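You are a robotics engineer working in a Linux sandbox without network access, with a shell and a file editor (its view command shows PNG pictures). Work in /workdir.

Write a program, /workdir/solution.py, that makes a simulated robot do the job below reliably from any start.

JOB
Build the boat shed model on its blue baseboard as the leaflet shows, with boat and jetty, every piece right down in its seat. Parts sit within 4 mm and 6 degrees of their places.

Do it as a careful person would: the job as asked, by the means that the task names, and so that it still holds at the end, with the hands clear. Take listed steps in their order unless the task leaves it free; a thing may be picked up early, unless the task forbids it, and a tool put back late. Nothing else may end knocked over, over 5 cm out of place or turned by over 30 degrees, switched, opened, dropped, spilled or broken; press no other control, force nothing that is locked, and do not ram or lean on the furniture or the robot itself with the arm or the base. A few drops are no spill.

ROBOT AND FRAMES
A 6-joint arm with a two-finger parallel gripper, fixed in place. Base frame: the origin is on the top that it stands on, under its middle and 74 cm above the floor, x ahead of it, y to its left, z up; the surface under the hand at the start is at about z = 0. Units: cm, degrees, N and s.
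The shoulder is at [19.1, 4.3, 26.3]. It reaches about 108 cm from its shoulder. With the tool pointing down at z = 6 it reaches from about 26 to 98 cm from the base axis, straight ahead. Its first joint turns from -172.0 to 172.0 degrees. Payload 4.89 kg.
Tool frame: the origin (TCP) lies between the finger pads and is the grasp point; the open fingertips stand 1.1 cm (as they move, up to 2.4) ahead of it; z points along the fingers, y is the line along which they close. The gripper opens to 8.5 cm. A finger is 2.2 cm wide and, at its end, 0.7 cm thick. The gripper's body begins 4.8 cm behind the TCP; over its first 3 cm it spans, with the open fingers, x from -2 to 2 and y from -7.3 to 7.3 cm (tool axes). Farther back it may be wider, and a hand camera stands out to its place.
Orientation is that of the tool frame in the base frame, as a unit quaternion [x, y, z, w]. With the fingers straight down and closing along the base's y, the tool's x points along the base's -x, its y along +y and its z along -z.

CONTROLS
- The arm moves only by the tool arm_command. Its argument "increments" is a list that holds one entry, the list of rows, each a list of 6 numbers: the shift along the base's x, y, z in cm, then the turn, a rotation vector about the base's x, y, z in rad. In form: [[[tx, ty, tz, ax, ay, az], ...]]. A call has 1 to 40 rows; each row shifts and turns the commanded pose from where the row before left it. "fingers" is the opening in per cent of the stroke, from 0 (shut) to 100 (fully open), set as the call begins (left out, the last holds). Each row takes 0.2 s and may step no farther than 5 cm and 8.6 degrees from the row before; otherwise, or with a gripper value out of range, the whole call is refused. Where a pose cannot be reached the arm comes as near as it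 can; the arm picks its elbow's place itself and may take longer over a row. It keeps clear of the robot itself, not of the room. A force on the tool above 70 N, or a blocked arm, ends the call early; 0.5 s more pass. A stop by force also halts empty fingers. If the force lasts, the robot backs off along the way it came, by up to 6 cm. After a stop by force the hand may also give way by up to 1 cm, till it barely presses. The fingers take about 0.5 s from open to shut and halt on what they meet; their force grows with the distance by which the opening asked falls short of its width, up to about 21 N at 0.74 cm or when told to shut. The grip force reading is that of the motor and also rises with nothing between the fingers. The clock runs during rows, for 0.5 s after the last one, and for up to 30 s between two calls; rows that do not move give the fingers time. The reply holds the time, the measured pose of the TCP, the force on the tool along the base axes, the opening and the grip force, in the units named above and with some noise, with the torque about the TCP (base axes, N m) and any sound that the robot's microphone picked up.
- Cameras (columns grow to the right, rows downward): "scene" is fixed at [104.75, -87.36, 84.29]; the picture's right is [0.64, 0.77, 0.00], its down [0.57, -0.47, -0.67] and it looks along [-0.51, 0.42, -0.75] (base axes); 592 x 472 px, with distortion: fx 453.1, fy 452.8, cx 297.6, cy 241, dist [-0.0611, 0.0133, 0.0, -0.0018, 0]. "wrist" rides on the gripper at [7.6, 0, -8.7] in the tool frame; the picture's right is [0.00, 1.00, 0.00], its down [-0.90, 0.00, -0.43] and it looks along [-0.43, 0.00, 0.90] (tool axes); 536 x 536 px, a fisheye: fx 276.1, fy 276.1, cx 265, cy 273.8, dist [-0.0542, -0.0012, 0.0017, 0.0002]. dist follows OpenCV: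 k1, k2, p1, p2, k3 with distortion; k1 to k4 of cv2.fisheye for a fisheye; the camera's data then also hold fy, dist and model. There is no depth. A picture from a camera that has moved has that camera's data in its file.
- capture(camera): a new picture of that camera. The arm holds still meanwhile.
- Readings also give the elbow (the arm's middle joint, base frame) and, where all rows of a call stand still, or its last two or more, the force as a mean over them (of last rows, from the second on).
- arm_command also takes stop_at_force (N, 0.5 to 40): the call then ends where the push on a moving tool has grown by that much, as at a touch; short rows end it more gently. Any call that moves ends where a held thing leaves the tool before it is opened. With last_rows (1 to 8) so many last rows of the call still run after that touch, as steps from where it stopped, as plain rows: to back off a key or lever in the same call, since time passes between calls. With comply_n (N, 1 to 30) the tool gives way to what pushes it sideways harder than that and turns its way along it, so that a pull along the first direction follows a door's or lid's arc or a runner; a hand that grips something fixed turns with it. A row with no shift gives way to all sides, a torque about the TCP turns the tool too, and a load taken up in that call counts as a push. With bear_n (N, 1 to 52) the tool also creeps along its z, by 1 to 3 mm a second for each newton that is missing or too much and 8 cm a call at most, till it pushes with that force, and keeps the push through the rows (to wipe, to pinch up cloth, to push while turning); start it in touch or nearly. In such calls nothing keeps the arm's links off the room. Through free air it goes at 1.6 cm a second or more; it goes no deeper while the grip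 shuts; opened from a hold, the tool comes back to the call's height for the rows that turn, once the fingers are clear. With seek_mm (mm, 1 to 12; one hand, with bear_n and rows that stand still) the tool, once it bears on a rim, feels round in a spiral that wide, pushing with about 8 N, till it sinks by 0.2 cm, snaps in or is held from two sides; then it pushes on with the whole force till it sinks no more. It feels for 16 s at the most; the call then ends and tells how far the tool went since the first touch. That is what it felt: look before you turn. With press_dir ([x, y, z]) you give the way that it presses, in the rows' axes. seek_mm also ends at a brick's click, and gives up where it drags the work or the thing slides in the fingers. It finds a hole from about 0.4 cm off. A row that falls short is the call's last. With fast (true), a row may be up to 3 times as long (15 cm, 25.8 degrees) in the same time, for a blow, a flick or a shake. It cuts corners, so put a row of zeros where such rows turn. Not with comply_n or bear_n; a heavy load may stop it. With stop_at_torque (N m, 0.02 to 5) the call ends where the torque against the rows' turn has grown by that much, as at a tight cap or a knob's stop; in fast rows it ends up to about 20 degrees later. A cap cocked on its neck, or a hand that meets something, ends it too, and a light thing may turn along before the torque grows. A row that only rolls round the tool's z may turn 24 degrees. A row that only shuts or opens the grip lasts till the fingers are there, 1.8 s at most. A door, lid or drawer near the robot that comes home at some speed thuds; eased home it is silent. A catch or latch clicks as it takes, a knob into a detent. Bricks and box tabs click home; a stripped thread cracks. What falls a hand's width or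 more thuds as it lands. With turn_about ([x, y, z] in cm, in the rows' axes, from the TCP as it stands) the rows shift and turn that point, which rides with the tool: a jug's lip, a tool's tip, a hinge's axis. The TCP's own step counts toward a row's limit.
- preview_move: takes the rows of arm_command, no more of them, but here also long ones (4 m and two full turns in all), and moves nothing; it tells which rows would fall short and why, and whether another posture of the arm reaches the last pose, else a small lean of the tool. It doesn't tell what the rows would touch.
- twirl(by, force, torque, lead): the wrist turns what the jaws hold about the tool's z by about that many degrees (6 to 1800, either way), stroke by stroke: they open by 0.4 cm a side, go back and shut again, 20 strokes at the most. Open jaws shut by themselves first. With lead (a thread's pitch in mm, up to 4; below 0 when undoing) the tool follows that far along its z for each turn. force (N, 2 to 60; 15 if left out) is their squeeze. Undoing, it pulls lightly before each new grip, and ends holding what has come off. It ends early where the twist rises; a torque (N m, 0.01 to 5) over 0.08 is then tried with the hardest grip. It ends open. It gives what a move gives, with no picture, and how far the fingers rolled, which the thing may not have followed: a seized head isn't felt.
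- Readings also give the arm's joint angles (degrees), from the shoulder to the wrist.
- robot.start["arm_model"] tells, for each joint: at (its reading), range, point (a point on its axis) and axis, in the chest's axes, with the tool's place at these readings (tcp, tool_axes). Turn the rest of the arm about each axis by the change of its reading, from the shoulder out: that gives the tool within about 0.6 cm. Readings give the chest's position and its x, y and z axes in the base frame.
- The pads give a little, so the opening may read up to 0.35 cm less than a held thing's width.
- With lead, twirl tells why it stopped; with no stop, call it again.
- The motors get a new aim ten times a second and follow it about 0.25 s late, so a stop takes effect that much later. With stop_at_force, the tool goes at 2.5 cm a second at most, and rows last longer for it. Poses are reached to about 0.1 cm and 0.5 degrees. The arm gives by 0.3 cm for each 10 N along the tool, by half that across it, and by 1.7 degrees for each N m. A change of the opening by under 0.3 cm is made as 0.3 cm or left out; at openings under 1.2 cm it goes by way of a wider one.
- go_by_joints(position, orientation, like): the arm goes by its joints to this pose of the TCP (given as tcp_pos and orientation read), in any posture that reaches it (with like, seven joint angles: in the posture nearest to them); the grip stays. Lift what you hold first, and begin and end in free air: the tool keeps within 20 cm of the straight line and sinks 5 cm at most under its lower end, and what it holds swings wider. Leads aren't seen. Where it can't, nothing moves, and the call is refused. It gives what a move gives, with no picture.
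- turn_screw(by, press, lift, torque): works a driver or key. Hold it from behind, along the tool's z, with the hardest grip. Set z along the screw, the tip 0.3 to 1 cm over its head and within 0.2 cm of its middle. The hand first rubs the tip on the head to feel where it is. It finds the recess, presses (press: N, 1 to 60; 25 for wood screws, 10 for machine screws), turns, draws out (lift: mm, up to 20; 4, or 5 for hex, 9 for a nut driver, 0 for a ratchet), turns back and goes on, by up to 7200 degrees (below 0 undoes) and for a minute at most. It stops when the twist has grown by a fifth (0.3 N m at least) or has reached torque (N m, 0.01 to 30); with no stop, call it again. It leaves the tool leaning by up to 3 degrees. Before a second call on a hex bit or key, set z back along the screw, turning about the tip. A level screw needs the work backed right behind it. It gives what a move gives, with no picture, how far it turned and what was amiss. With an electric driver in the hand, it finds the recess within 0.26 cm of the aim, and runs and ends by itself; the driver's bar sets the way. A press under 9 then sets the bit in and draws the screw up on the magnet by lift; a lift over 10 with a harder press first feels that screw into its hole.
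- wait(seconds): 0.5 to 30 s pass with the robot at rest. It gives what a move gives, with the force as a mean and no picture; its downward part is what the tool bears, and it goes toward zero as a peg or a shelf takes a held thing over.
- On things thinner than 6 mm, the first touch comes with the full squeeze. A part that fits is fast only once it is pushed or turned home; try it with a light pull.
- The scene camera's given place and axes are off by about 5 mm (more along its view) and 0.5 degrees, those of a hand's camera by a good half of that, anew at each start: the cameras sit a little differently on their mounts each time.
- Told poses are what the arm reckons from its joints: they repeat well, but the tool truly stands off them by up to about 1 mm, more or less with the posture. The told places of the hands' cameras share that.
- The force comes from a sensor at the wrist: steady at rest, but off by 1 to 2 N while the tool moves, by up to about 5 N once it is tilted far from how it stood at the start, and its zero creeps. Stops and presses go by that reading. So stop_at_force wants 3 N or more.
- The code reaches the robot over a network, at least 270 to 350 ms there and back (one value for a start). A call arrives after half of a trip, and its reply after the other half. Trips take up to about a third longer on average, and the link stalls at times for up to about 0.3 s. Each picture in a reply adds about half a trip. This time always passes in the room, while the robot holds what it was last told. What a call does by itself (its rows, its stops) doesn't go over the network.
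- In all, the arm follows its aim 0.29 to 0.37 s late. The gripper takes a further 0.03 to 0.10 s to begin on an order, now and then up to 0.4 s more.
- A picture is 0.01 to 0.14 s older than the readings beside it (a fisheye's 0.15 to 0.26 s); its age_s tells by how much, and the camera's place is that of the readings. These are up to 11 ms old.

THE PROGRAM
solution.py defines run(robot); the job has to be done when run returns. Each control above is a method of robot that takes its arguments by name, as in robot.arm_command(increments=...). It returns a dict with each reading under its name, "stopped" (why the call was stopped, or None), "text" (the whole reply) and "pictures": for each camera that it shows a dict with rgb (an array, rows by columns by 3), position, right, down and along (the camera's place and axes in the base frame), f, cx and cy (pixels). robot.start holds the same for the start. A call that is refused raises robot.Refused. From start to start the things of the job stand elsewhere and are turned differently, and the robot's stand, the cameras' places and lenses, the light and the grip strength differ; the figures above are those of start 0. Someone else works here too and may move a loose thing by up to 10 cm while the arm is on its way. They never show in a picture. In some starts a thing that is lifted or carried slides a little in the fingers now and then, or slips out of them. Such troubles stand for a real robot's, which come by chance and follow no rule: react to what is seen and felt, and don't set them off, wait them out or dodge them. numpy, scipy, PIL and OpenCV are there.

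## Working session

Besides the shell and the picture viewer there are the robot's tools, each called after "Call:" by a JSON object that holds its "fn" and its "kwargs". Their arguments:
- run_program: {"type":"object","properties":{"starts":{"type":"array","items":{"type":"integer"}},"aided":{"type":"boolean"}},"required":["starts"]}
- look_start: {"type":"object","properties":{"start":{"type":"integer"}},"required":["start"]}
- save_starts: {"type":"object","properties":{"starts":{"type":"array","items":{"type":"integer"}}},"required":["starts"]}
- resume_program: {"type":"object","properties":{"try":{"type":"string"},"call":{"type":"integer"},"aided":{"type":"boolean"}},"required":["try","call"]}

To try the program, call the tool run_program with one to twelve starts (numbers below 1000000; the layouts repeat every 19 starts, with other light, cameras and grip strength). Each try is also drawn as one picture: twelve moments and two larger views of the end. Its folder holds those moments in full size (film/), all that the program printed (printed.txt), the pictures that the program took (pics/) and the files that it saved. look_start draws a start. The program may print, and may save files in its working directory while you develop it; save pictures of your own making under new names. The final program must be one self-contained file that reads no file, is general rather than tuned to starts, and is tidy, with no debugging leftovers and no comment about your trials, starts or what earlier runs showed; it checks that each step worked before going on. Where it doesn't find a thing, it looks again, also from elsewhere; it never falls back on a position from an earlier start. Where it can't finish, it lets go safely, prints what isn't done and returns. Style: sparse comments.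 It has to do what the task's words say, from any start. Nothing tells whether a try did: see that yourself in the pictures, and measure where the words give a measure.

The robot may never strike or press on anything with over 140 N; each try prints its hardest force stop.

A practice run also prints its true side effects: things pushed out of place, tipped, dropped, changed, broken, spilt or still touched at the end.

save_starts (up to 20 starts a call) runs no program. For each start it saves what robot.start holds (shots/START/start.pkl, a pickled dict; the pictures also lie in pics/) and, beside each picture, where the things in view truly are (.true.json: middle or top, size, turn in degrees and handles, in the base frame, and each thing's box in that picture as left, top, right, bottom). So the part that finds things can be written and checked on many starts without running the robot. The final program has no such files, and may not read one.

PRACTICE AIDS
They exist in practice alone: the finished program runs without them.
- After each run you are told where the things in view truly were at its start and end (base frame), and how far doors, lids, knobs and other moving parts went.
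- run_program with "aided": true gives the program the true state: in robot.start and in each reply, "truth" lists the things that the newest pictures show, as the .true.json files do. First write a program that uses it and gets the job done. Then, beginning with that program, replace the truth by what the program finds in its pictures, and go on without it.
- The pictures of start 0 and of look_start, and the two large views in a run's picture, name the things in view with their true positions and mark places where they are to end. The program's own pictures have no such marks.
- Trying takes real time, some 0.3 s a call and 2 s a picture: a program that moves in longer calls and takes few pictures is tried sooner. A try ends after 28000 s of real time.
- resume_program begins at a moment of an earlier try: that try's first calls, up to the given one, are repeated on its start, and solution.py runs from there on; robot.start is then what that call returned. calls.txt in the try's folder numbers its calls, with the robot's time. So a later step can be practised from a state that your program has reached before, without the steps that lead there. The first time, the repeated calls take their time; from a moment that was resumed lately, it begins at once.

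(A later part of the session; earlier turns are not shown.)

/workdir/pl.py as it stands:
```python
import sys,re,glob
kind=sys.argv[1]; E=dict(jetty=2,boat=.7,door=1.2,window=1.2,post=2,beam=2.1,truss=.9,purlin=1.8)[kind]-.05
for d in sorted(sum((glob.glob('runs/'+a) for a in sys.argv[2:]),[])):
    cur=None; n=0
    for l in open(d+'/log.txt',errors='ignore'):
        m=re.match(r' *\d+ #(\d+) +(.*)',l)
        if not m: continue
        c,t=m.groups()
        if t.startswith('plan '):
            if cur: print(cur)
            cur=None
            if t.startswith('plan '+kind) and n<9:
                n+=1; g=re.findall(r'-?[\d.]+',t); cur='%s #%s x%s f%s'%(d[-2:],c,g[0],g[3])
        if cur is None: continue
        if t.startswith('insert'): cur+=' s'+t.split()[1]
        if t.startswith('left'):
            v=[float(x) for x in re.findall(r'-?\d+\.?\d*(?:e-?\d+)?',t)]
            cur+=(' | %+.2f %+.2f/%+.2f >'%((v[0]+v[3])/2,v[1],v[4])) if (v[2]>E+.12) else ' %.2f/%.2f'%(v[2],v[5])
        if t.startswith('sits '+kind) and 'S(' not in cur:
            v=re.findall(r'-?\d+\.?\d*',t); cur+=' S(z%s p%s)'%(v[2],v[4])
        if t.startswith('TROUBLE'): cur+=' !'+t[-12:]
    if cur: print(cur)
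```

Call:
{"fn": "run_program", "kwargs": {"starts": [78,79,80,81,83,85,86,87,89,91,92,94], "aided": true}}

```text
start 78: the program ran to its end; ended at 540 s after 205 calls; force stops 0; side effects: none; picture: runs/024_start78/film.png
truly, at the start (base frame, cm): boat shed baseboard middle [32.6, -49.2, 1.9], turned 140.0 degrees; model post middle [52.6, -75.0, 6.2], turned 135.0 degrees; model post middle [49.2, -71.7, 6.2], turned 135.0 degrees; model post middle [45.9, -68.4, 6.2], turned 135.0 degrees; model post middle [56.0, -71.6, 6.2], turned 135.0 degrees; model post middle [52.6, -68.3, 6.2], turned 135.0 degrees; model post middle [49.3, -65.0, 6.2], turned 135.0 degrees; model window wall middle [65.8, -55.1, 4.7], turned 135.0 degrees; model window wall middle [62.2, -58.7, 4.7], turned 135.0 degrees; model door wall middle [58.7, -62.2, 4.7], turned 135.0 degrees; model rowing boat middle [59.2, -82.4, 1.2], turned -71.0 degrees; model jetty middle [71.4, -72.9, 1.9], turned -143.0 degrees; model wall beam middle [52.3, -35.7, 0.6], turned 132.0 degrees; model wall beam middle [43.6, -37.8, 0.6], turned 131.0 degrees; model roof truss middle [19.5, -35.0, 3.8], turned 135.0 degrees; model roof truss middle [15.6, -31.1, 3.8], turned 135.0 degrees
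truly, at the end (base frame, cm): boat shed baseboard middle [32.6, -49.2, 1.9], turned 140.0 degrees; model post middle [52.6, -75.0, 6.2], turned 135.0 degrees; model post middle [49.2, -71.7, 6.2], turned 135.0 degrees; model post middle [45.9, -68.4, 6.2], turned 135.0 degrees; model post middle [56.0, -71.6, 6.2], turned 135.0 degrees; model post middle [52.6, -68.3, 6.2], turned 135.0 degrees; model post middle [49.3, -65.0, 6.2], turned 135.0 degrees; model window wall middle [65.8, -55.1, 4.7], turned 135.0 degrees; model window wall middle [62.2, -58.7, 4.7], turned 135.0 degrees; model door wall middle [58.7, -62.2, 4.7], turned 135.0 degrees; model rowing boat middle [59.2, -82.4, 1.2], turned -71.0 degrees; model jetty middle [74.9, -80.2, 1.9], turned -146.0 degrees; model wall beam middle [52.3, -35.7, 0.6], turned 132.0 degrees; model wall beam middle [43.6, -37.8, 0.6], turned 131.0 degrees; model roof truss middle [19.5, -35.0, 3.8], turned 135.0 degrees; model roof truss middle [15.6, -31.1, 3.8], turned 135.0 degrees
#42 the jetty is not where it was
#59 the jetty lies where the hand cannot take it
#75 the jetty lies where the hand cannot take it
#91 the jetty lies where the hand cannot take it
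#107 the jetty lies where the hand cannot take it
#123 the jetty lies where the hand cannot take it
#139 the jetty lies where the hand cannot take it
#155 the jetty lies where the hand cannot take it
#171 the jetty lies where the hand cannot take it
#187 the jetty lies where the hand cannot take it
#203 the jetty lies where the hand cannot take it
Stopped: the jetty lies where the hand cannot take it.
Not in place: jetty (1), boat (1), door wall (1), window wall (2), post (6), beam (2), truss (3), purlin (3)

start 79: the program ran to its end; ended at 1233 s after 583 calls; force stops 0; side effects: none; picture: runs/024_start79/film.png
truly, at the start (base frame, cm): boat shed baseboard middle [31.8, -49.3, 1.9], turned 133.0 degrees; model post middle [52.5, -75.0, 6.2], turned 135.0 degrees; model post middle [49.2, -71.7, 6.2], turned 135.0 degrees; model post middle [45.9, -68.4, 6.2], turned 135.0 degrees; model post middle [55.9, -71.6, 6.2], turned 135.0 degrees; model post middle [52.6, -68.3, 6.2], turned 135.0 degrees; model post middle [49.3, -65.0, 6.2], turned 135.0 degrees; model window wall middle [65.8, -55.2, 4.7], turned 135.0 degrees; model window wall middle [62.2, -58.7, 4.7], turned 135.0 degrees; model door wall middle [58.7, -62.2, 4.7], turned 135.0 degrees; model rowing boat middle [60.8, -81.5, 1.2], turned -171.0 degrees; model jetty middle [79.0, -71.5, 1.9], turned 0.0 degrees; model wall beam middle [44.5, -41.9, 0.6], turned 130.0 degrees; model wall beam middle [47.9, -37.0, 0.6], turned 136.0 degrees; model roof truss middle [19.4, -35.0, 3.8], turned 135.0 degrees; model roof truss middle [15.6, -31.1, 3.8], turned 135.0 degrees
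truly, at the end (base frame, cm): boat shed baseboard middle [31.8, -49.3, 1.9], turned 133.0 degrees; model post middle [27.5, -39.6, 6.8], turned 133.0 degrees; model post middle [41.2, -54.2, 6.8], turned 43.0 degrees; model post middle [25.6, -55.1, 6.8], turned 133.0 degrees; model post middle [34.3, -46.9, 6.8], turned 133.0 degrees; model post middle [18.7, -47.8, 6.8], turned -137.0 degrees; model post middle [32.4, -62.4, 6.8], turned 133.0 degrees; model window wall middle [22.2, -51.5, 6.0], turned 133.0 degrees; model window wall middle [29.0, -58.8, 6.0], turned 133.0 degrees; model door wall middle [36.8, -58.3, 6.0], turned 43.0 degrees; model rowing boat middle [27.6, -48.6, 4.2], turned 133.0 degrees; model jetty middle [32.9, -39.7, 2.9], turned -47.0 degrees; model wall beam middle [25.5, -55.2, 11.1], turned 133.0 degrees; model wall beam middle [34.3, -46.9, 11.1], turned 133.0 degrees; model roof truss middle [36.8, -58.3, 15.0], turned 133.0 degrees; model roof truss middle [30.0, -51.0, 15.0], turned 133.0 degrees
#297 the post slipped out of the fingers
The boat shed is built.

start 80: the program ran to its end; ended at 1174 s after 573 calls; force stops 0; side effects: none; picture: runs/024_start80/film.png
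truly, at the start (base frame, cm): boat shed baseboard middle [35.3, -51.2, 1.9], turned 131.0 degrees; model post middle [52.5, -75.0, 6.2], turned 135.0 degrees; model post middle [49.2, -71.7, 6.2], turned 135.0 degrees; model post middle [45.9, -68.4, 6.2], turned 135.0 degrees; model post middle [55.9, -71.6, 6.2], turned 135.0 degrees; model post middle [52.6, -68.3, 6.2], turned 135.0 degrees; model post middle [49.3, -65.0, 6.2], turned 135.0 degrees; model window wall middle [65.8, -55.2, 4.7], turned 135.0 degrees; model window wall middle [62.2, -58.7, 4.7], turned 135.0 degrees; model door wall middle [58.7, -62.2, 4.7], turned 135.0 degrees; model rowing boat middle [63.2, -79.8, 1.2], turned 19.0 degrees; model jetty middle [80.6, -68.8, 1.9], turned -42.0 degrees; model wall beam middle [51.0, -34.2, 0.6], turned 133.0 degrees; model wall beam middle [47.2, -37.0, 0.6], turned 137.0 degrees; model roof truss middle [19.4, -35.0, 3.8], turned 135.0 degrees; model roof truss middle [15.6, -31.1, 3.8], turned 135.0 degrees
truly, at the end (base frame, cm): boat shed baseboard middle [35.3, -51.2, 1.9], turned 131.0 degrees; model post middle [31.3, -41.4, 6.8], turned 131.0 degrees; model post middle [44.5, -56.5, 6.8], turned 41.0 degrees; model post middle [28.9, -56.9, 6.8], turned 131.0 degrees; model post middle [37.9, -48.9, 6.8], turned 131.0 degrees; model post middle [22.3, -49.3, 6.8], turned 131.0 degrees; model post middle [35.4, -64.4, 6.8], turned 131.0 degrees; model window wall middle [25.5, -53.1, 6.0], turned 131.0 degrees; model window wall middle [32.1, -60.6, 6.0], turned 131.0 degrees; model door wall middle [40.0, -60.4, 6.0], turned 41.0 degrees; model rowing boat middle [31.1, -50.3, 4.2], turned 131.0 degrees; model jetty middle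 [36.8, -41.7, 2.9], turned -49.0 degrees; model wall beam middle [37.9, -49.0, 11.1], turned 131.0 degrees; model wall beam middle [28.9, -56.9, 11.1], turned 131.0 degrees; model roof truss middle [40.0, -60.5, 15.0], turned 131.0 degrees; model roof truss middle [33.4, -52.9, 15.0], turned 131.0 degrees
The boat shed is built.

start 81: the program ran to its end; ended at 1458 s after 663 calls; force stops 0; side effects: none; picture: runs/024_start81/film.png
truly, at the start (base frame, cm): boat shed baseboard middle [32.2, -48.2, 1.9], turned 132.0 degrees; model post middle [52.6, -75.0, 6.2], turned 135.0 degrees; model post middle [49.2, -71.7, 6.2], turned 135.0 degrees; model post middle [45.9, -68.4, 6.2], turned 135.0 degrees; model post middle [56.0, -71.6, 6.2], turned 135.0 degrees; model post middle [52.6, -68.3, 6.2], turned 135.0 degrees; model post middle [49.3, -65.0, 6.2], turned 135.0 degrees; model window wall middle [65.8, -55.1, 4.7], turned 135.0 degrees; model window wall middle [62.2, -58.7, 4.7], turned 135.0 degrees; model door wall middle [58.7, -62.2, 4.7], turned 135.0 degrees; model rowing boat middle [60.6, -87.6, 1.2], turned -148.0 degrees; model jetty middle [77.3, -65.2, 1.9], turned 59.0 degrees; model wall beam middle [56.5, -41.1, 0.6], turned 136.0 degrees; model wall beam middle [49.7, -41.3, 0.6], turned 129.0 degrees; model roof truss middle [19.5, -35.0, 3.8], turned 135.0 degrees; model roof truss middle [15.6, -31.1, 3.8], turned 135.0 degrees
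truly, at the end (base frame, cm): boat shed baseboard middle [32.2, -48.2, 1.9], turned 132.0 degrees; model post middle [28.0, -38.4, 6.8], turned 132.0 degrees; model post middle [41.5, -53.2, 6.8], turned 42.0 degrees; model post middle [25.9, -53.9, 6.8], turned 133.0 degrees; model post middle [34.8, -45.8, 6.8], turned -138.0 degrees; model post middle [19.1, -46.5, 6.8], turned 132.0 degrees; model post middle [32.6, -61.3, 6.8], turned 132.0 degrees; model window wall middle [22.5, -50.2, 6.0], turned 132.0 degrees; model window wall middle [29.3, -57.6, 6.0], turned 133.0 degrees; model door wall middle [37.1, -57.2, 6.0], turned 43.0 degrees; model rowing boat middle [28.0, -47.4, 4.2], turned 132.0 degrees; model jetty middle [33.4, -38.6, 2.9], turned 133.0 degrees; model wall beam middle [34.7, -45.8, 11.1], turned 132.0 degrees; model wall beam middle [25.9, -54.0, 11.1], turned 132.0 degrees; model roof truss middle [37.1, -57.3, 15.0], turned 132.0 degrees; model roof truss middle [30.3, -49.9, 15.0], turned 132.0 degrees
#84 the boat was drawn nearer
#301 the post slipped out of the fingers
The boat shed is built.

start 83: the program ran to its end; ended at 1423 s after 671 calls; force stops 0; side effects: none; picture: runs/024_start83/film.png
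truly, at the start (base frame, cm): boat shed baseboard middle [34.1, -50.4, 1.9], turned 140.0 degrees; model post middle [52.6, -75.0, 6.2], turned 135.0 degrees; model post middle [49.2, -71.7, 6.2], turned 135.0 degrees; model post middle [45.9, -68.4, 6.2], turned 135.0 degrees; model post middle [56.0, -71.6, 6.2], turned 135.0 degrees; model post middle [52.6, -68.3, 6.2], turned 135.0 degrees; model post middle [49.3, -65.0, 6.2], turned 135.0 degrees; model window wall middle [65.8, -55.1, 4.7], turned 135.0 degrees; model window wall middle [62.2, -58.7, 4.7], turned 135.0 degrees; model door wall middle [58.7, -62.2, 4.7], turned 135.0 degrees; model rowing boat middle [61.0, -88.6, 1.2], turned -120.0 degrees; model jetty middle [79.3, -74.4, 1.9], turned 111.0 degrees; model wall beam middle [65.5, -45.6, 0.6], turned -36.0 degrees; model wall beam middle [44.1, -36.5, 0.6], turned -36.0 degrees; model roof truss middle [19.5, -35.0, 3.8], turned 135.0 degrees; model roof truss middle [15.6, -31.1, 3.8], turned 135.0 degrees
truly, at the end (base frame, cm): boat shed baseboard middle [34.1, -50.4, 1.9], turned 140.0 degrees; model post middle [28.7, -41.3, 6.8], turned 140.0 degrees; model post middle [28.7, -56.9, 6.8], turned 140.0 degrees; model post middle [36.4, -47.7, 6.8], turned 140.0 degrees; model post middle [21.0, -50.5, 6.8], turned 140.0 degrees; model post middle [36.4, -63.3, 6.8], turned 140.0 degrees; model window wall middle [24.8, -53.7, 6.0], turned 140.0 degrees; model window wall middle [32.5, -60.1, 6.0], turned 140.0 degrees; model door wall middle [40.2, -58.7, 6.0], turned 50.0 degrees; model rowing boat middle [29.9, -50.1, 4.2], turned 140.0 degrees; model jetty middle [34.1, -40.7, 2.9], turned 140.0 degrees; model wall beam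 middle [36.3, -47.7, 11.1], turned -40.0 degrees; model wall beam middle [28.7, -56.9, 11.1], turned -40.0 degrees; model roof truss middle [40.2, -58.7, 15.0], turned 140.0 degrees; model roof truss middle [32.5, -52.3, 15.0], turned 140.0 degrees; model roof truss middle [24.8, -45.9, 15.0], turned 140.0 degrees
#121 the boat was drawn nearer
The boat shed is built.

start 85: the program ran to its end; ended at 1198 s after 567 calls; force stops 0; side effects: none; picture: runs/024_start85/film.png
truly, at the start (base frame, cm): boat shed baseboard middle [34.9, -49.8, 1.9], turned 143.0 degrees; model post middle [52.6, -75.0, 6.2], turned 135.0 degrees; model post middle [49.2, -71.7, 6.2], turned 135.0 degrees; model post middle [45.9, -68.4, 6.2], turned 135.0 degrees; model post middle [56.0, -71.6, 6.2], turned 135.0 degrees; model post middle [52.6, -68.3, 6.2], turned 135.0 degrees; model post middle [49.3, -65.0, 6.2], turned 135.0 degrees; model window wall middle [65.8, -55.1, 4.7], turned 135.0 degrees; model window wall middle [62.2, -58.7, 4.7], turned 135.0 degrees; model door wall middle [58.7, -62.2, 4.7], turned 135.0 degrees; model rowing boat middle [70.8, -82.7, 1.2], turned -43.0 degrees; model jetty middle [75.6, -70.7, 1.9], turned 33.0 degrees; model wall beam middle [55.8, -39.0, 0.6], turned 138.0 degrees; model wall beam middle [45.1, -36.5, 0.6], turned 134.0 degrees; model roof truss middle [19.5, -35.0, 3.8], turned 135.0 degrees; model roof truss middle [15.6, -31.1, 3.8], turned 135.0 degrees
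truly, at the end (base frame, cm): boat shed baseboard middle [34.9, -49.8, 1.9], turned 143.0 degrees; model post middle [29.0, -41.0, 6.8], turned 143.0 degrees; model post middle [45.0, -53.0, 6.8], turned 53.0 degrees; model post middle [29.8, -56.6, 6.8], turned 143.0 degrees; model post middle [37.0, -47.0, 6.8], turned 143.0 degrees; model post middle [21.8, -50.5, 6.8], turned 143.0 degrees; model post middle [37.8, -62.6, 6.8], turned 143.0 degrees; model window wall middle [25.8, -53.6, 6.0], turned 143.0 degrees; model window wall middle [33.8, -59.6, 6.0], turned 143.0 degrees; model door wall middle [41.4, -57.7, 6.0], turned 53.0 degrees; model rowing boat middle [30.7, -49.7, 4.2], turned 143.0 degrees; model jetty middle [34.4, -40.1, 2.9], turned -37.0 degrees; model wall beam middle [37.0, -47.0, 11.1], turned 143.0 degrees; model wall beam middle [29.8, -56.6, 11.1], turned 143.0 degrees; model roof truss middle [41.4, -57.8, 15.0], turned 143.0 degrees; model roof truss middle [33.4, -51.8, 15.0], turned 143.0 degrees
The boat shed is built.

start 86: the program ran to its end; ended at 1162 s after 549 calls; force stops 0; side effects: none; picture: runs/024_start86/film.png
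truly, at the start (base frame, cm): boat shed baseboard middle [35.2, -48.4, 1.9], turned 133.0 degrees; model post middle [52.6, -75.0, 6.2], turned 135.0 degrees; model post middle [49.2, -71.7, 6.2], turned 135.0 degrees; model post middle [45.9, -68.4, 6.2], turned 135.0 degrees; model post middle [56.0, -71.6, 6.2], turned 135.0 degrees; model post middle [52.6, -68.3, 6.2], turned 135.0 degrees; model post middle [49.3, -65.0, 6.2], turned 135.0 degrees; model window wall middle [65.8, -55.1, 4.7], turned 135.0 degrees; model window wall middle [62.2, -58.7, 4.7], turned 135.0 degrees; model door wall middle [58.7, -62.2, 4.7], turned 135.0 degrees; model rowing boat middle [61.2, -84.2, 1.2], turned -170.0 degrees; model jetty middle [71.7, -69.7, 1.9], turned 136.0 degrees; model wall beam middle [54.7, -37.6, 0.6], turned 128.0 degrees; model wall beam middle [48.9, -41.5, 0.6], turned 128.0 degrees; model roof truss middle [19.5, -35.0, 3.8], turned 135.0 degrees; model roof truss middle [15.6, -31.1, 3.8], turned 135.0 degrees
truly, at the end (base frame, cm): boat shed baseboard middle [35.2, -48.4, 1.9], turned 133.0 degrees; model post middle [30.8, -38.7, 6.8], turned 133.0 degrees; model post middle [44.6, -53.3, 6.8], turned 43.0 degrees; model post middle [29.0, -54.3, 6.8], turned 133.0 degrees; model post middle [37.7, -46.0, 6.8], turned 133.0 degrees; model post middle [35.8, -61.5, 6.8], turned 133.0 degrees; model window wall middle [25.5, -50.6, 6.0], turned 133.0 degrees; model window wall middle [32.4, -57.9, 6.0], turned 133.0 degrees; model door wall middle [40.2, -57.4, 6.0], turned 43.0 degrees; model rowing boat middle [31.0, -47.7, 4.2], turned 133.0 degrees; model jetty middle [36.3, -38.8, 2.9], turned 133.0 degrees; model wall beam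 middle [37.7, -46.1, 11.1], turned 133.0 degrees; model wall beam middle [28.9, -54.3, 11.1], turned 133.0 degrees; model roof truss middle [40.2, -57.4, 15.0], turned 134.0 degrees; model roof truss middle [33.3, -50.1, 15.0], turned 133.0 degrees; model roof truss middle [26.5, -42.9, 15.0], turned 133.0 degrees
The boat shed is built.

start 87: the program ran to its end; ended at 1170 s after 546 calls; force stops 0; side effects: none; picture: runs/024_start87/film.png
truly, at the start (base frame, cm): boat shed baseboard middle [32.5, -48.9, 1.9], turned 139.0 degrees; model post middle [52.6, -75.0, 6.2], turned 135.0 degrees; model post middle [49.2, -71.7, 6.2], turned 135.0 degrees; model post middle [45.9, -68.4, 6.2], turned 135.0 degrees; model post middle [56.0, -71.6, 6.2], turned 135.0 degrees; model post middle [52.6, -68.3, 6.2], turned 135.0 degrees; model post middle [49.3, -65.0, 6.2], turned 135.0 degrees; model window wall middle [65.8, -55.1, 4.7], turned 135.0 degrees; model window wall middle [62.2, -58.7, 4.7], turned 135.0 degrees; model door wall middle [58.7, -62.2, 4.7], turned 135.0 degrees; model rowing boat middle [65.5, -84.4, 1.2], turned -62.0 degrees; model jetty middle [75.8, -74.6, 1.9], turned 72.0 degrees; model wall beam middle [50.6, -31.4, 0.6], turned 134.0 degrees; model wall beam middle [45.3, -40.6, 0.6], turned 134.0 degrees; model roof truss middle [19.5, -35.0, 3.8], turned 135.0 degrees; model roof truss middle [15.6, -31.1, 3.8], turned 135.0 degrees
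truly, at the end (base frame, cm): boat shed baseboard middle [32.5, -48.9, 1.9], turned 139.0 degrees; model post middle [27.0, -55.4, 6.8], turned 139.0 degrees; model post middle [34.8, -46.3, 6.8], turned 139.0 degrees; model post middle [19.4, -48.8, 6.8], turned 49.0 degrees; model post middle [34.5, -61.9, 6.8], turned 139.0 degrees; model window wall middle [23.2, -52.1, 6.0], turned 139.0 degrees; model window wall middle [30.8, -58.6, 6.0], turned 139.0 degrees; model door wall middle [38.4, -57.3, 6.0], turned 49.0 degrees; model rowing boat middle [28.3, -48.6, 4.2], turned 139.0 degrees; model jetty middle [32.6, -39.2, 2.9], turned 139.0 degrees; model wall beam middle [34.8, -46.3, 11.1], turned 139.0 degrees; model wall beam middle [26.9, -55.4, 11.1], turned 139.0 degrees; model roof truss middle [38.4, -57.4, 15.0], turned 139.0 degrees; model roof truss middle [30.8, -50.8, 15.0], turned 140.0 degrees; model roof truss middle [23.3, -44.3, 15.0], turned 139.0 degrees; model roof beam middle [30.9, -50.8, 18.0], turned -41.0 degrees
The boat shed is built.

start 89: the program ran to its end; ended at 1230 s after 565 calls; force stops 0; side effects: none; picture: runs/024_start89/film.png
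truly, at the start (base frame, cm): boat shed baseboard middle [38.8, -50.7, 1.9], turned 132.0 degrees; model post middle [52.5, -75.0, 6.2], turned 135.0 degrees; model post middle [49.2, -71.7, 6.2], turned 135.0 degrees; model post middle [45.9, -68.4, 6.2], turned 135.0 degrees; model post middle [55.9, -71.6, 6.2], turned 135.0 degrees; model post middle [52.6, -68.3, 6.2], turned 135.0 degrees; model post middle [49.3, -65.0, 6.2], turned 135.0 degrees; model window wall middle [65.8, -55.2, 4.7], turned 135.0 degrees; model window wall middle [62.2, -58.7, 4.7], turned 135.0 degrees; model door wall middle [58.7, -62.2, 4.7], turned 135.0 degrees; model rowing boat middle [67.4, -83.2, 1.2], turned 55.0 degrees; model jetty middle [74.4, -69.1, 1.9], turned 124.0 degrees; model wall beam middle [51.0, -34.0, 0.6], turned 129.0 degrees; model wall beam middle [47.1, -37.8, 0.6], turned 135.0 degrees; model roof truss middle [19.4, -35.0, 3.8], turned 135.0 degrees; model roof truss middle [15.6, -31.1, 3.8], turned 135.0 degrees
truly, at the end (base frame, cm): boat shed baseboard middle [38.8, -50.7, 1.9], turned 132.0 degrees; model post middle [34.8, -40.9, 6.8], turned 132.0 degrees; model post middle [48.1, -55.9, 6.8], turned 42.0 degrees; model post middle [32.4, -56.4, 6.8], turned 132.0 degrees; model post middle [41.4, -48.4, 6.8], turned 132.0 degrees; model post middle [25.8, -48.9, 6.8], turned -48.0 degrees; model post middle [39.1, -63.8, 6.8], turned 131.0 degrees; model window wall middle [29.1, -52.6, 6.0], turned 131.0 degrees; model window wall middle [35.8, -60.1, 6.0], turned 132.0 degrees; model door wall middle [43.6, -59.8, 6.0], turned 42.0 degrees; model rowing boat middle [34.7, -49.8, 4.2], turned 132.0 degrees; model jetty middle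 [40.3, -41.2, 2.9], turned 132.0 degrees; model wall beam middle [41.5, -48.4, 11.1], turned 131.0 degrees; model wall beam middle [32.4, -56.4, 11.1], turned 132.0 degrees; model roof truss middle [43.6, -59.8, 15.0], turned 132.0 degrees; model roof truss middle [36.9, -52.4, 15.0], turned 132.0 degrees
#68 the boat was drawn nearer
The boat shed is built.

start 91: the program ran to its end; ended at 1244 s after 564 calls; force stops 0; side effects: none; picture: runs/024_start91/film.png
truly, at the start (base frame, cm): boat shed baseboard middle [32.0, -49.7, 1.9], turned 134.0 degrees; model post middle [52.5, -75.0, 6.2], turned 135.0 degrees; model post middle [49.2, -71.7, 6.2], turned 135.0 degrees; model post middle [45.9, -68.4, 6.2], turned 135.0 degrees; model post middle [55.9, -71.6, 6.2], turned 135.0 degrees; model post middle [52.6, -68.3, 6.2], turned 135.0 degrees; model post middle [49.3, -65.0, 6.2], turned 135.0 degrees; model window wall middle [65.8, -55.2, 4.7], turned 135.0 degrees; model window wall middle [62.2, -58.7, 4.7], turned 135.0 degrees; model door wall middle [58.7, -62.2, 4.7], turned 135.0 degrees; model rowing boat middle [63.1, -80.3, 1.2], turned 88.0 degrees; model jetty middle [78.4, -70.4, 1.9], turned -11.0 degrees; model wall beam middle [65.1, -45.3, 0.6], turned 134.0 degrees; model wall beam middle [51.0, -40.8, 0.6], turned 130.0 degrees; model roof truss middle [19.4, -35.0, 3.8], turned 135.0 degrees; model roof truss middle [15.6, -31.1, 3.8], turned 135.0 degrees
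truly, at the end (base frame, cm): boat shed baseboard middle [32.0, -49.7, 1.9], turned 134.0 degrees; model post middle [27.5, -40.1, 6.8], turned 135.0 degrees; model post middle [41.5, -54.4, 6.8], turned 44.0 degrees; model post middle [26.0, -55.7, 6.8], turned 134.0 degrees; model post middle [34.5, -47.3, 6.8], turned 135.0 degrees; model post middle [18.9, -48.5, 6.8], turned -46.0 degrees; model post middle [33.0, -62.8, 6.8], turned 134.0 degrees; model window wall middle [22.4, -52.1, 6.0], turned 135.0 degrees; model window wall middle [29.5, -59.2, 6.0], turned 134.0 degrees; model door wall middle [37.2, -58.6, 6.0], turned 44.0 degrees; model rowing boat middle [27.9, -49.1, 4.2], turned 134.0 degrees; model jetty middle [33.0, -40.1, 2.9], turned -46.0 degrees; model wall beam middle [34.5, -47.3, 11.1], turned 134.0 degrees; model wall beam middle [25.9, -55.7, 11.1], turned 134.0 degrees; model roof truss middle [37.2, -58.6, 15.0], turned 134.0 degrees; model roof truss middle [30.2, -51.5, 15.0], turned 135.0 degrees
The boat shed is built.

start 92: the program ran to its end; ended at 1328 s after 623 calls; force stops 0; side effects: none; picture: runs/024_start92/film.png
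truly, at the start (base frame, cm): boat shed baseboard middle [34.4, -50.2, 1.9], turned 143.0 degrees; model post middle [52.5, -75.0, 6.2], turned 135.0 degrees; model post middle [49.2, -71.7, 6.2], turned 135.0 degrees; model post middle [45.9, -68.4, 6.2], turned 135.0 degrees; model post middle [55.9, -71.6, 6.2], turned 135.0 degrees; model post middle [52.6, -68.3, 6.2], turned 135.0 degrees; model post middle [49.3, -65.0, 6.2], turned 135.0 degrees; model window wall middle [65.8, -55.2, 4.7], turned 135.0 degrees; model window wall middle [62.2, -58.7, 4.7], turned 135.0 degrees; model door wall middle [58.7, -62.2, 4.7], turned 135.0 degrees; model rowing boat middle [67.7, -82.9, 1.2], turned -147.0 degrees; model jetty middle [71.9, -68.4, 1.9], turned 46.0 degrees; model wall beam middle [50.7, -32.9, 0.6], turned 131.0 degrees; model wall beam middle [45.9, -37.5, 0.6], turned 144.0 degrees; model roof truss middle [19.4, -35.0, 3.8], turned 135.0 degrees; model roof truss middle [15.6, -31.1, 3.8], turned 135.0 degrees
truly, at the end (base frame, cm): boat shed baseboard middle [34.4, -50.2, 1.9], turned 143.0 degrees; model post middle [28.6, -41.3, 6.8], turned 143.0 degrees; model post middle [29.3, -57.0, 6.8], turned 143.0 degrees; model post middle [21.3, -50.9, 6.8], turned 143.0 degrees; model post middle [37.3, -63.0, 6.8], turned 143.0 degrees; model window wall middle [25.3, -53.9, 6.0], turned 143.0 degrees; model window wall middle [33.3, -60.0, 6.0], turned 142.0 degrees; model door wall middle [40.9, -58.2, 6.0], turned 53.0 degrees; model rowing boat middle [30.2, -50.1, 4.2], turned 143.0 degrees; model jetty middle [33.9, -40.5, 2.9], turned 143.0 degrees; model wall beam middle [36.6, -47.4, 11.1], turned 143.0 degrees; model wall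 beam middle [29.3, -57.0, 11.1], turned 143.0 degrees; model roof truss middle [40.9, -58.2, 15.0], turned 143.0 degrees; model roof truss middle [32.9, -52.2, 15.0], turned 143.0 degrees; model roof truss middle [24.9, -46.2, 15.0], turned 143.0 degrees; model roof beam middle [35.7, -48.5, 15.2], turned -37.0 degrees
#62 the jetty slipped out of the fingers
#119 the boat was drawn nearer
The boat shed is built.

start 94: the program ran to its end; ended at 3376 s after 1627 calls; force stops 0; side effects: none; picture: runs/024_start94/film.png
truly, at the start (base frame, cm): boat shed baseboard middle [35.1, -50.8, 1.9], turned 127.0 degrees; model post middle [52.5, -75.0, 6.2], turned 135.0 degrees; model post middle [49.2, -71.7, 6.2], turned 135.0 degrees; model post middle [45.9, -68.4, 6.2], turned 135.0 degrees; model post middle [55.9, -71.6, 6.2], turned 135.0 degrees; model post middle [52.6, -68.3, 6.2], turned 135.0 degrees; model post middle [49.3, -65.0, 6.2], turned 135.0 degrees; model window wall middle [65.8, -55.2, 4.7], turned 135.0 degrees; model window wall middle [62.2, -58.7, 4.7], turned 135.0 degrees; model door wall middle [58.7, -62.2, 4.7], turned 135.0 degrees; model rowing boat middle [45.5, -88.0, 1.2], turned -174.0 degrees; model jetty middle [68.5, -74.6, 1.9], turned 177.0 degrees; model wall beam middle [54.7, -40.5, 0.6], turned 135.0 degrees; model wall beam middle [45.3, -38.1, 0.6], turned 127.0 degrees; model roof truss middle [19.4, -35.0, 3.8], turned 135.0 degrees; model roof truss middle [15.6, -31.1, 3.8], turned 135.0 degrees
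truly, at the end (base frame, cm): boat shed baseboard middle [35.1, -50.8, 1.9], turned 127.0 degrees; model post middle [31.8, -40.7, 6.8], turned 127.0 degrees; model post middle [43.9, -56.6, 6.8], turned 37.0 degrees; model post middle [28.3, -55.9, 6.8], turned 127.0 degrees; model post middle [37.9, -48.7, 6.8], turned -143.0 degrees; model post middle [22.3, -48.0, 6.8], turned 127.0 degrees; model post middle [34.4, -63.9, 6.8], turned 37.0 degrees; model window wall middle [25.3, -52.0, 6.0], turned 127.0 degrees; model window wall middle [31.3, -59.9, 6.0], turned 128.0 degrees; model door wall middle [39.1, -60.2, 6.0], turned 37.0 degrees; model rowing boat middle [31.0, -49.6, 4.2], turned 127.0 degrees; model jetty middle [37.1, -41.3, 2.9], turned -53.0 degrees; model wall beam middle [37.9, -48.7, 11.1], turned 127.0 degrees; model wall beam middle [28.3, -56.0, 11.1], turned 127.0 degrees; model roof truss middle [39.1, -60.3, 15.0], turned 127.0 degrees; model roof truss middle [33.0, -52.3, 15.0], turned 127.0 degrees
#305 the post would not go into its seat
#335 the post slipped out of the fingers
#719 the purlin is not where it was
#871 the purlin would not go into its seat
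#1028 the purlin would not go into its seat
#1166 the purlin would not go into its seat
#1318 the purlin would not go into its seat
#1469 the purlin would not go into its seat
#1616 the purlin would not go into its seat
Stopped: the work does not get on.
Not in place: purlin (2)
```

```bash
cd /workdir; grep -a 'TROUBLE' runs/017*/log.txt | grep -a 'not where' | cut -c1-100; python3 pl.py post 024_start94 | cut -c1-700; python3 pl.py truss 024_start94| cut -c1-400;  python3 pl.py purlin 024_start94 | cut -c1-800 | head -4
```

```text
runs/017_start43/log.txt:2737 #1444 TROUBLE the purlin is not where it was
runs/017_start43/log.txt:3069 #1645 TROUBLE the purlin is not where it was
runs/017_start43/log.txt:3100 #1662 TROUBLE the purlin is not where it was
runs/017_start43/log.txt:3589 #1934 TROUBLE the purlin is not where it was
runs/017_start43/log.txt:3630 #1952 TROUBLE the purlin is not where it was
runs/017_start43/log.txt:3671 #1969 TROUBLE the purlin is not where it was
runs/017_start46/log.txt: 802 #329 TROUBLE the beam is not where it was
runs/017_start48/log.txt:1249 #536 TROUBLE the purlin is not where it was
runs/017_start49/log.txt: 158 #42 TROUBLE the jetty is not where it was
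runs/017_start51/log.txt:1602 #701 TROUBLE the purlin is not where it was
runs/017_start51/log.txt:1638 #721 TROUBLE the purlin is not where it was
runs/017_start51/log.txt:1674 #741 TROUBLE the purlin is not where it was
runs/017_start52/log.txt:1482 #671 TROUBLE the purlin is not where it was
94 #218 x0 f0 s5 | +0.01 +0.02/+0.00 > | -0.02 -0.02/-0.04 > | -0.02 -0.02/-0.04 > | -0.93 +0.02/+0.01 > | -0.93 +0.02/+0.01 > | +0.01 +0.04/+0.03 > | +0.01 +0.05/+0.05 > | +0.01 +0.05/+0.05 > 2.07/2.06 2.07/2.07 | +0.17 +0.01/+0.01 > 2.05/2.05 2.05/2.05 2.07/2.07 | +0.23 +0.04/+0.04 > | -0.17 -0.00/-0.01 > 2.00/2.01 2.00/2.01 2.05/2.05 2.05/2.05 | -0.02 +0.13/+0.12 > 1.89/1.90 1.89/1.90 1.91/1.91 1.90/1.90 | -0.05 -0.16/-0.16 > | -0.09 -0.15/-0.15 > | -0.09 -0.15/-0.15 > | +0.06 -0.13/-0.13 > | +0.05 -0.13/-0.14 > | +0.33 -0.02/-0.02 > | +0.33 -0.01/-0.01 > | +0.33 -0.01/-0.01 > | +0.33 -0.03/-0.03 > | +0.32 -0.01/-0.01 > | -0.29 +0.02/+0.02 > | -0.31 +0.03/+0.03 > | -0.31 +0.03/+0.03 > | -
94 #326 x0 f0 s5 ! the fingers
94 #361 x0 f0 s5 | +0.01 -0.04/-0.04 > 0.83/0.83 0.83/0.83 0.73/0.73 S(z0.24 p0.4)
94 #385 x0 f0 s6 | -0.04 -0.01/-0.00 > 0.10/0.09 0.10/0.09 0.09/0.09 S(z0.03 p-0.2)
94 #406 x0 f0 s7 | +0.04 +0.02/+0.02 > 0.16/0.17 0.16/0.16 0.12/0.11 S(z0.13 p0.0)
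94 #429 x0 f0 s8 | -0.00 -0.02/-0.02 > 1.97/1.98 1.97/1.98 1.95/1.95 1.80/1.80 | -0.04 -0.00/-0.00 > 0.16/0.16 0.16/0.16 0.14/0.15 S(z-0.01 p0.0)
94 #458 x0 f0 s9 | +0.04 -0.02/-0.03 > 2.05/2.06 2.05/2.06 | +0.15 -0.06/-0.06 > 1.97/1.98 | -0.03 +0.01/+0.02 > 0.10/0.11 0.10/0.11 0.11/0.11 S(z0.03 p-0.1)
94 #486 x0 f0 s10 | +0.01 -0.02/-0.02 > 0.14/0.14 0.14/0.14 0.16/0.18 S(z0.24 p0.6)
94 #554 x0 f0 s13 | +0.04 -0.03/-0.03 > 0.06/0.08 0.06/0.08 0.08/0.06 S(z0.00 p0.0)
94 #579 x0 f0 s14 | +0.03 -0.00/-0.00 > 0.06/0.04 0.06/0.04 0.03/0.03 S(z0.07 p0.1)
94 #602 x0 f0 s15 | -0.02 +0.01/+0.01 > 0.06/0.08 0.06/0.08 0.10/0.09 S(z0.07 p0.0)
94 #629 x-2.6 f180 s16 | -0.03 -0.18/-0.19 > 0.28/0.39 0.32/0.40 -0.18/-0.09 0.10/0.21 | -0.01 -0.22/-0.20 > 0.20/0.34 0.24/0.32 -0.06/0.00 0.07/0.17 | -0.04 -0.26/-0.20 > 0.19/0.28 0.19/0.28 0.01/0.09 0.10/0.23 | -0.09 -0.08/-0.07 > 0.15/0.28 0.16/0.26 0.10/0.17 0.08/0.18 | -0.13 -0.22/-0.16 > 1.63/1.73 1.63/1.73 1.62/1.72 1.49/1.62 | +0.16 -0.11/-0.15 > 0.14/0.20 0.13/0.19 0.17/0.22 S(z-0.17 p-0.0)
94 #713 x-4 f0 !where it was
94 #738 x0. f-2.5
94 #757 x0. f-2.5
```

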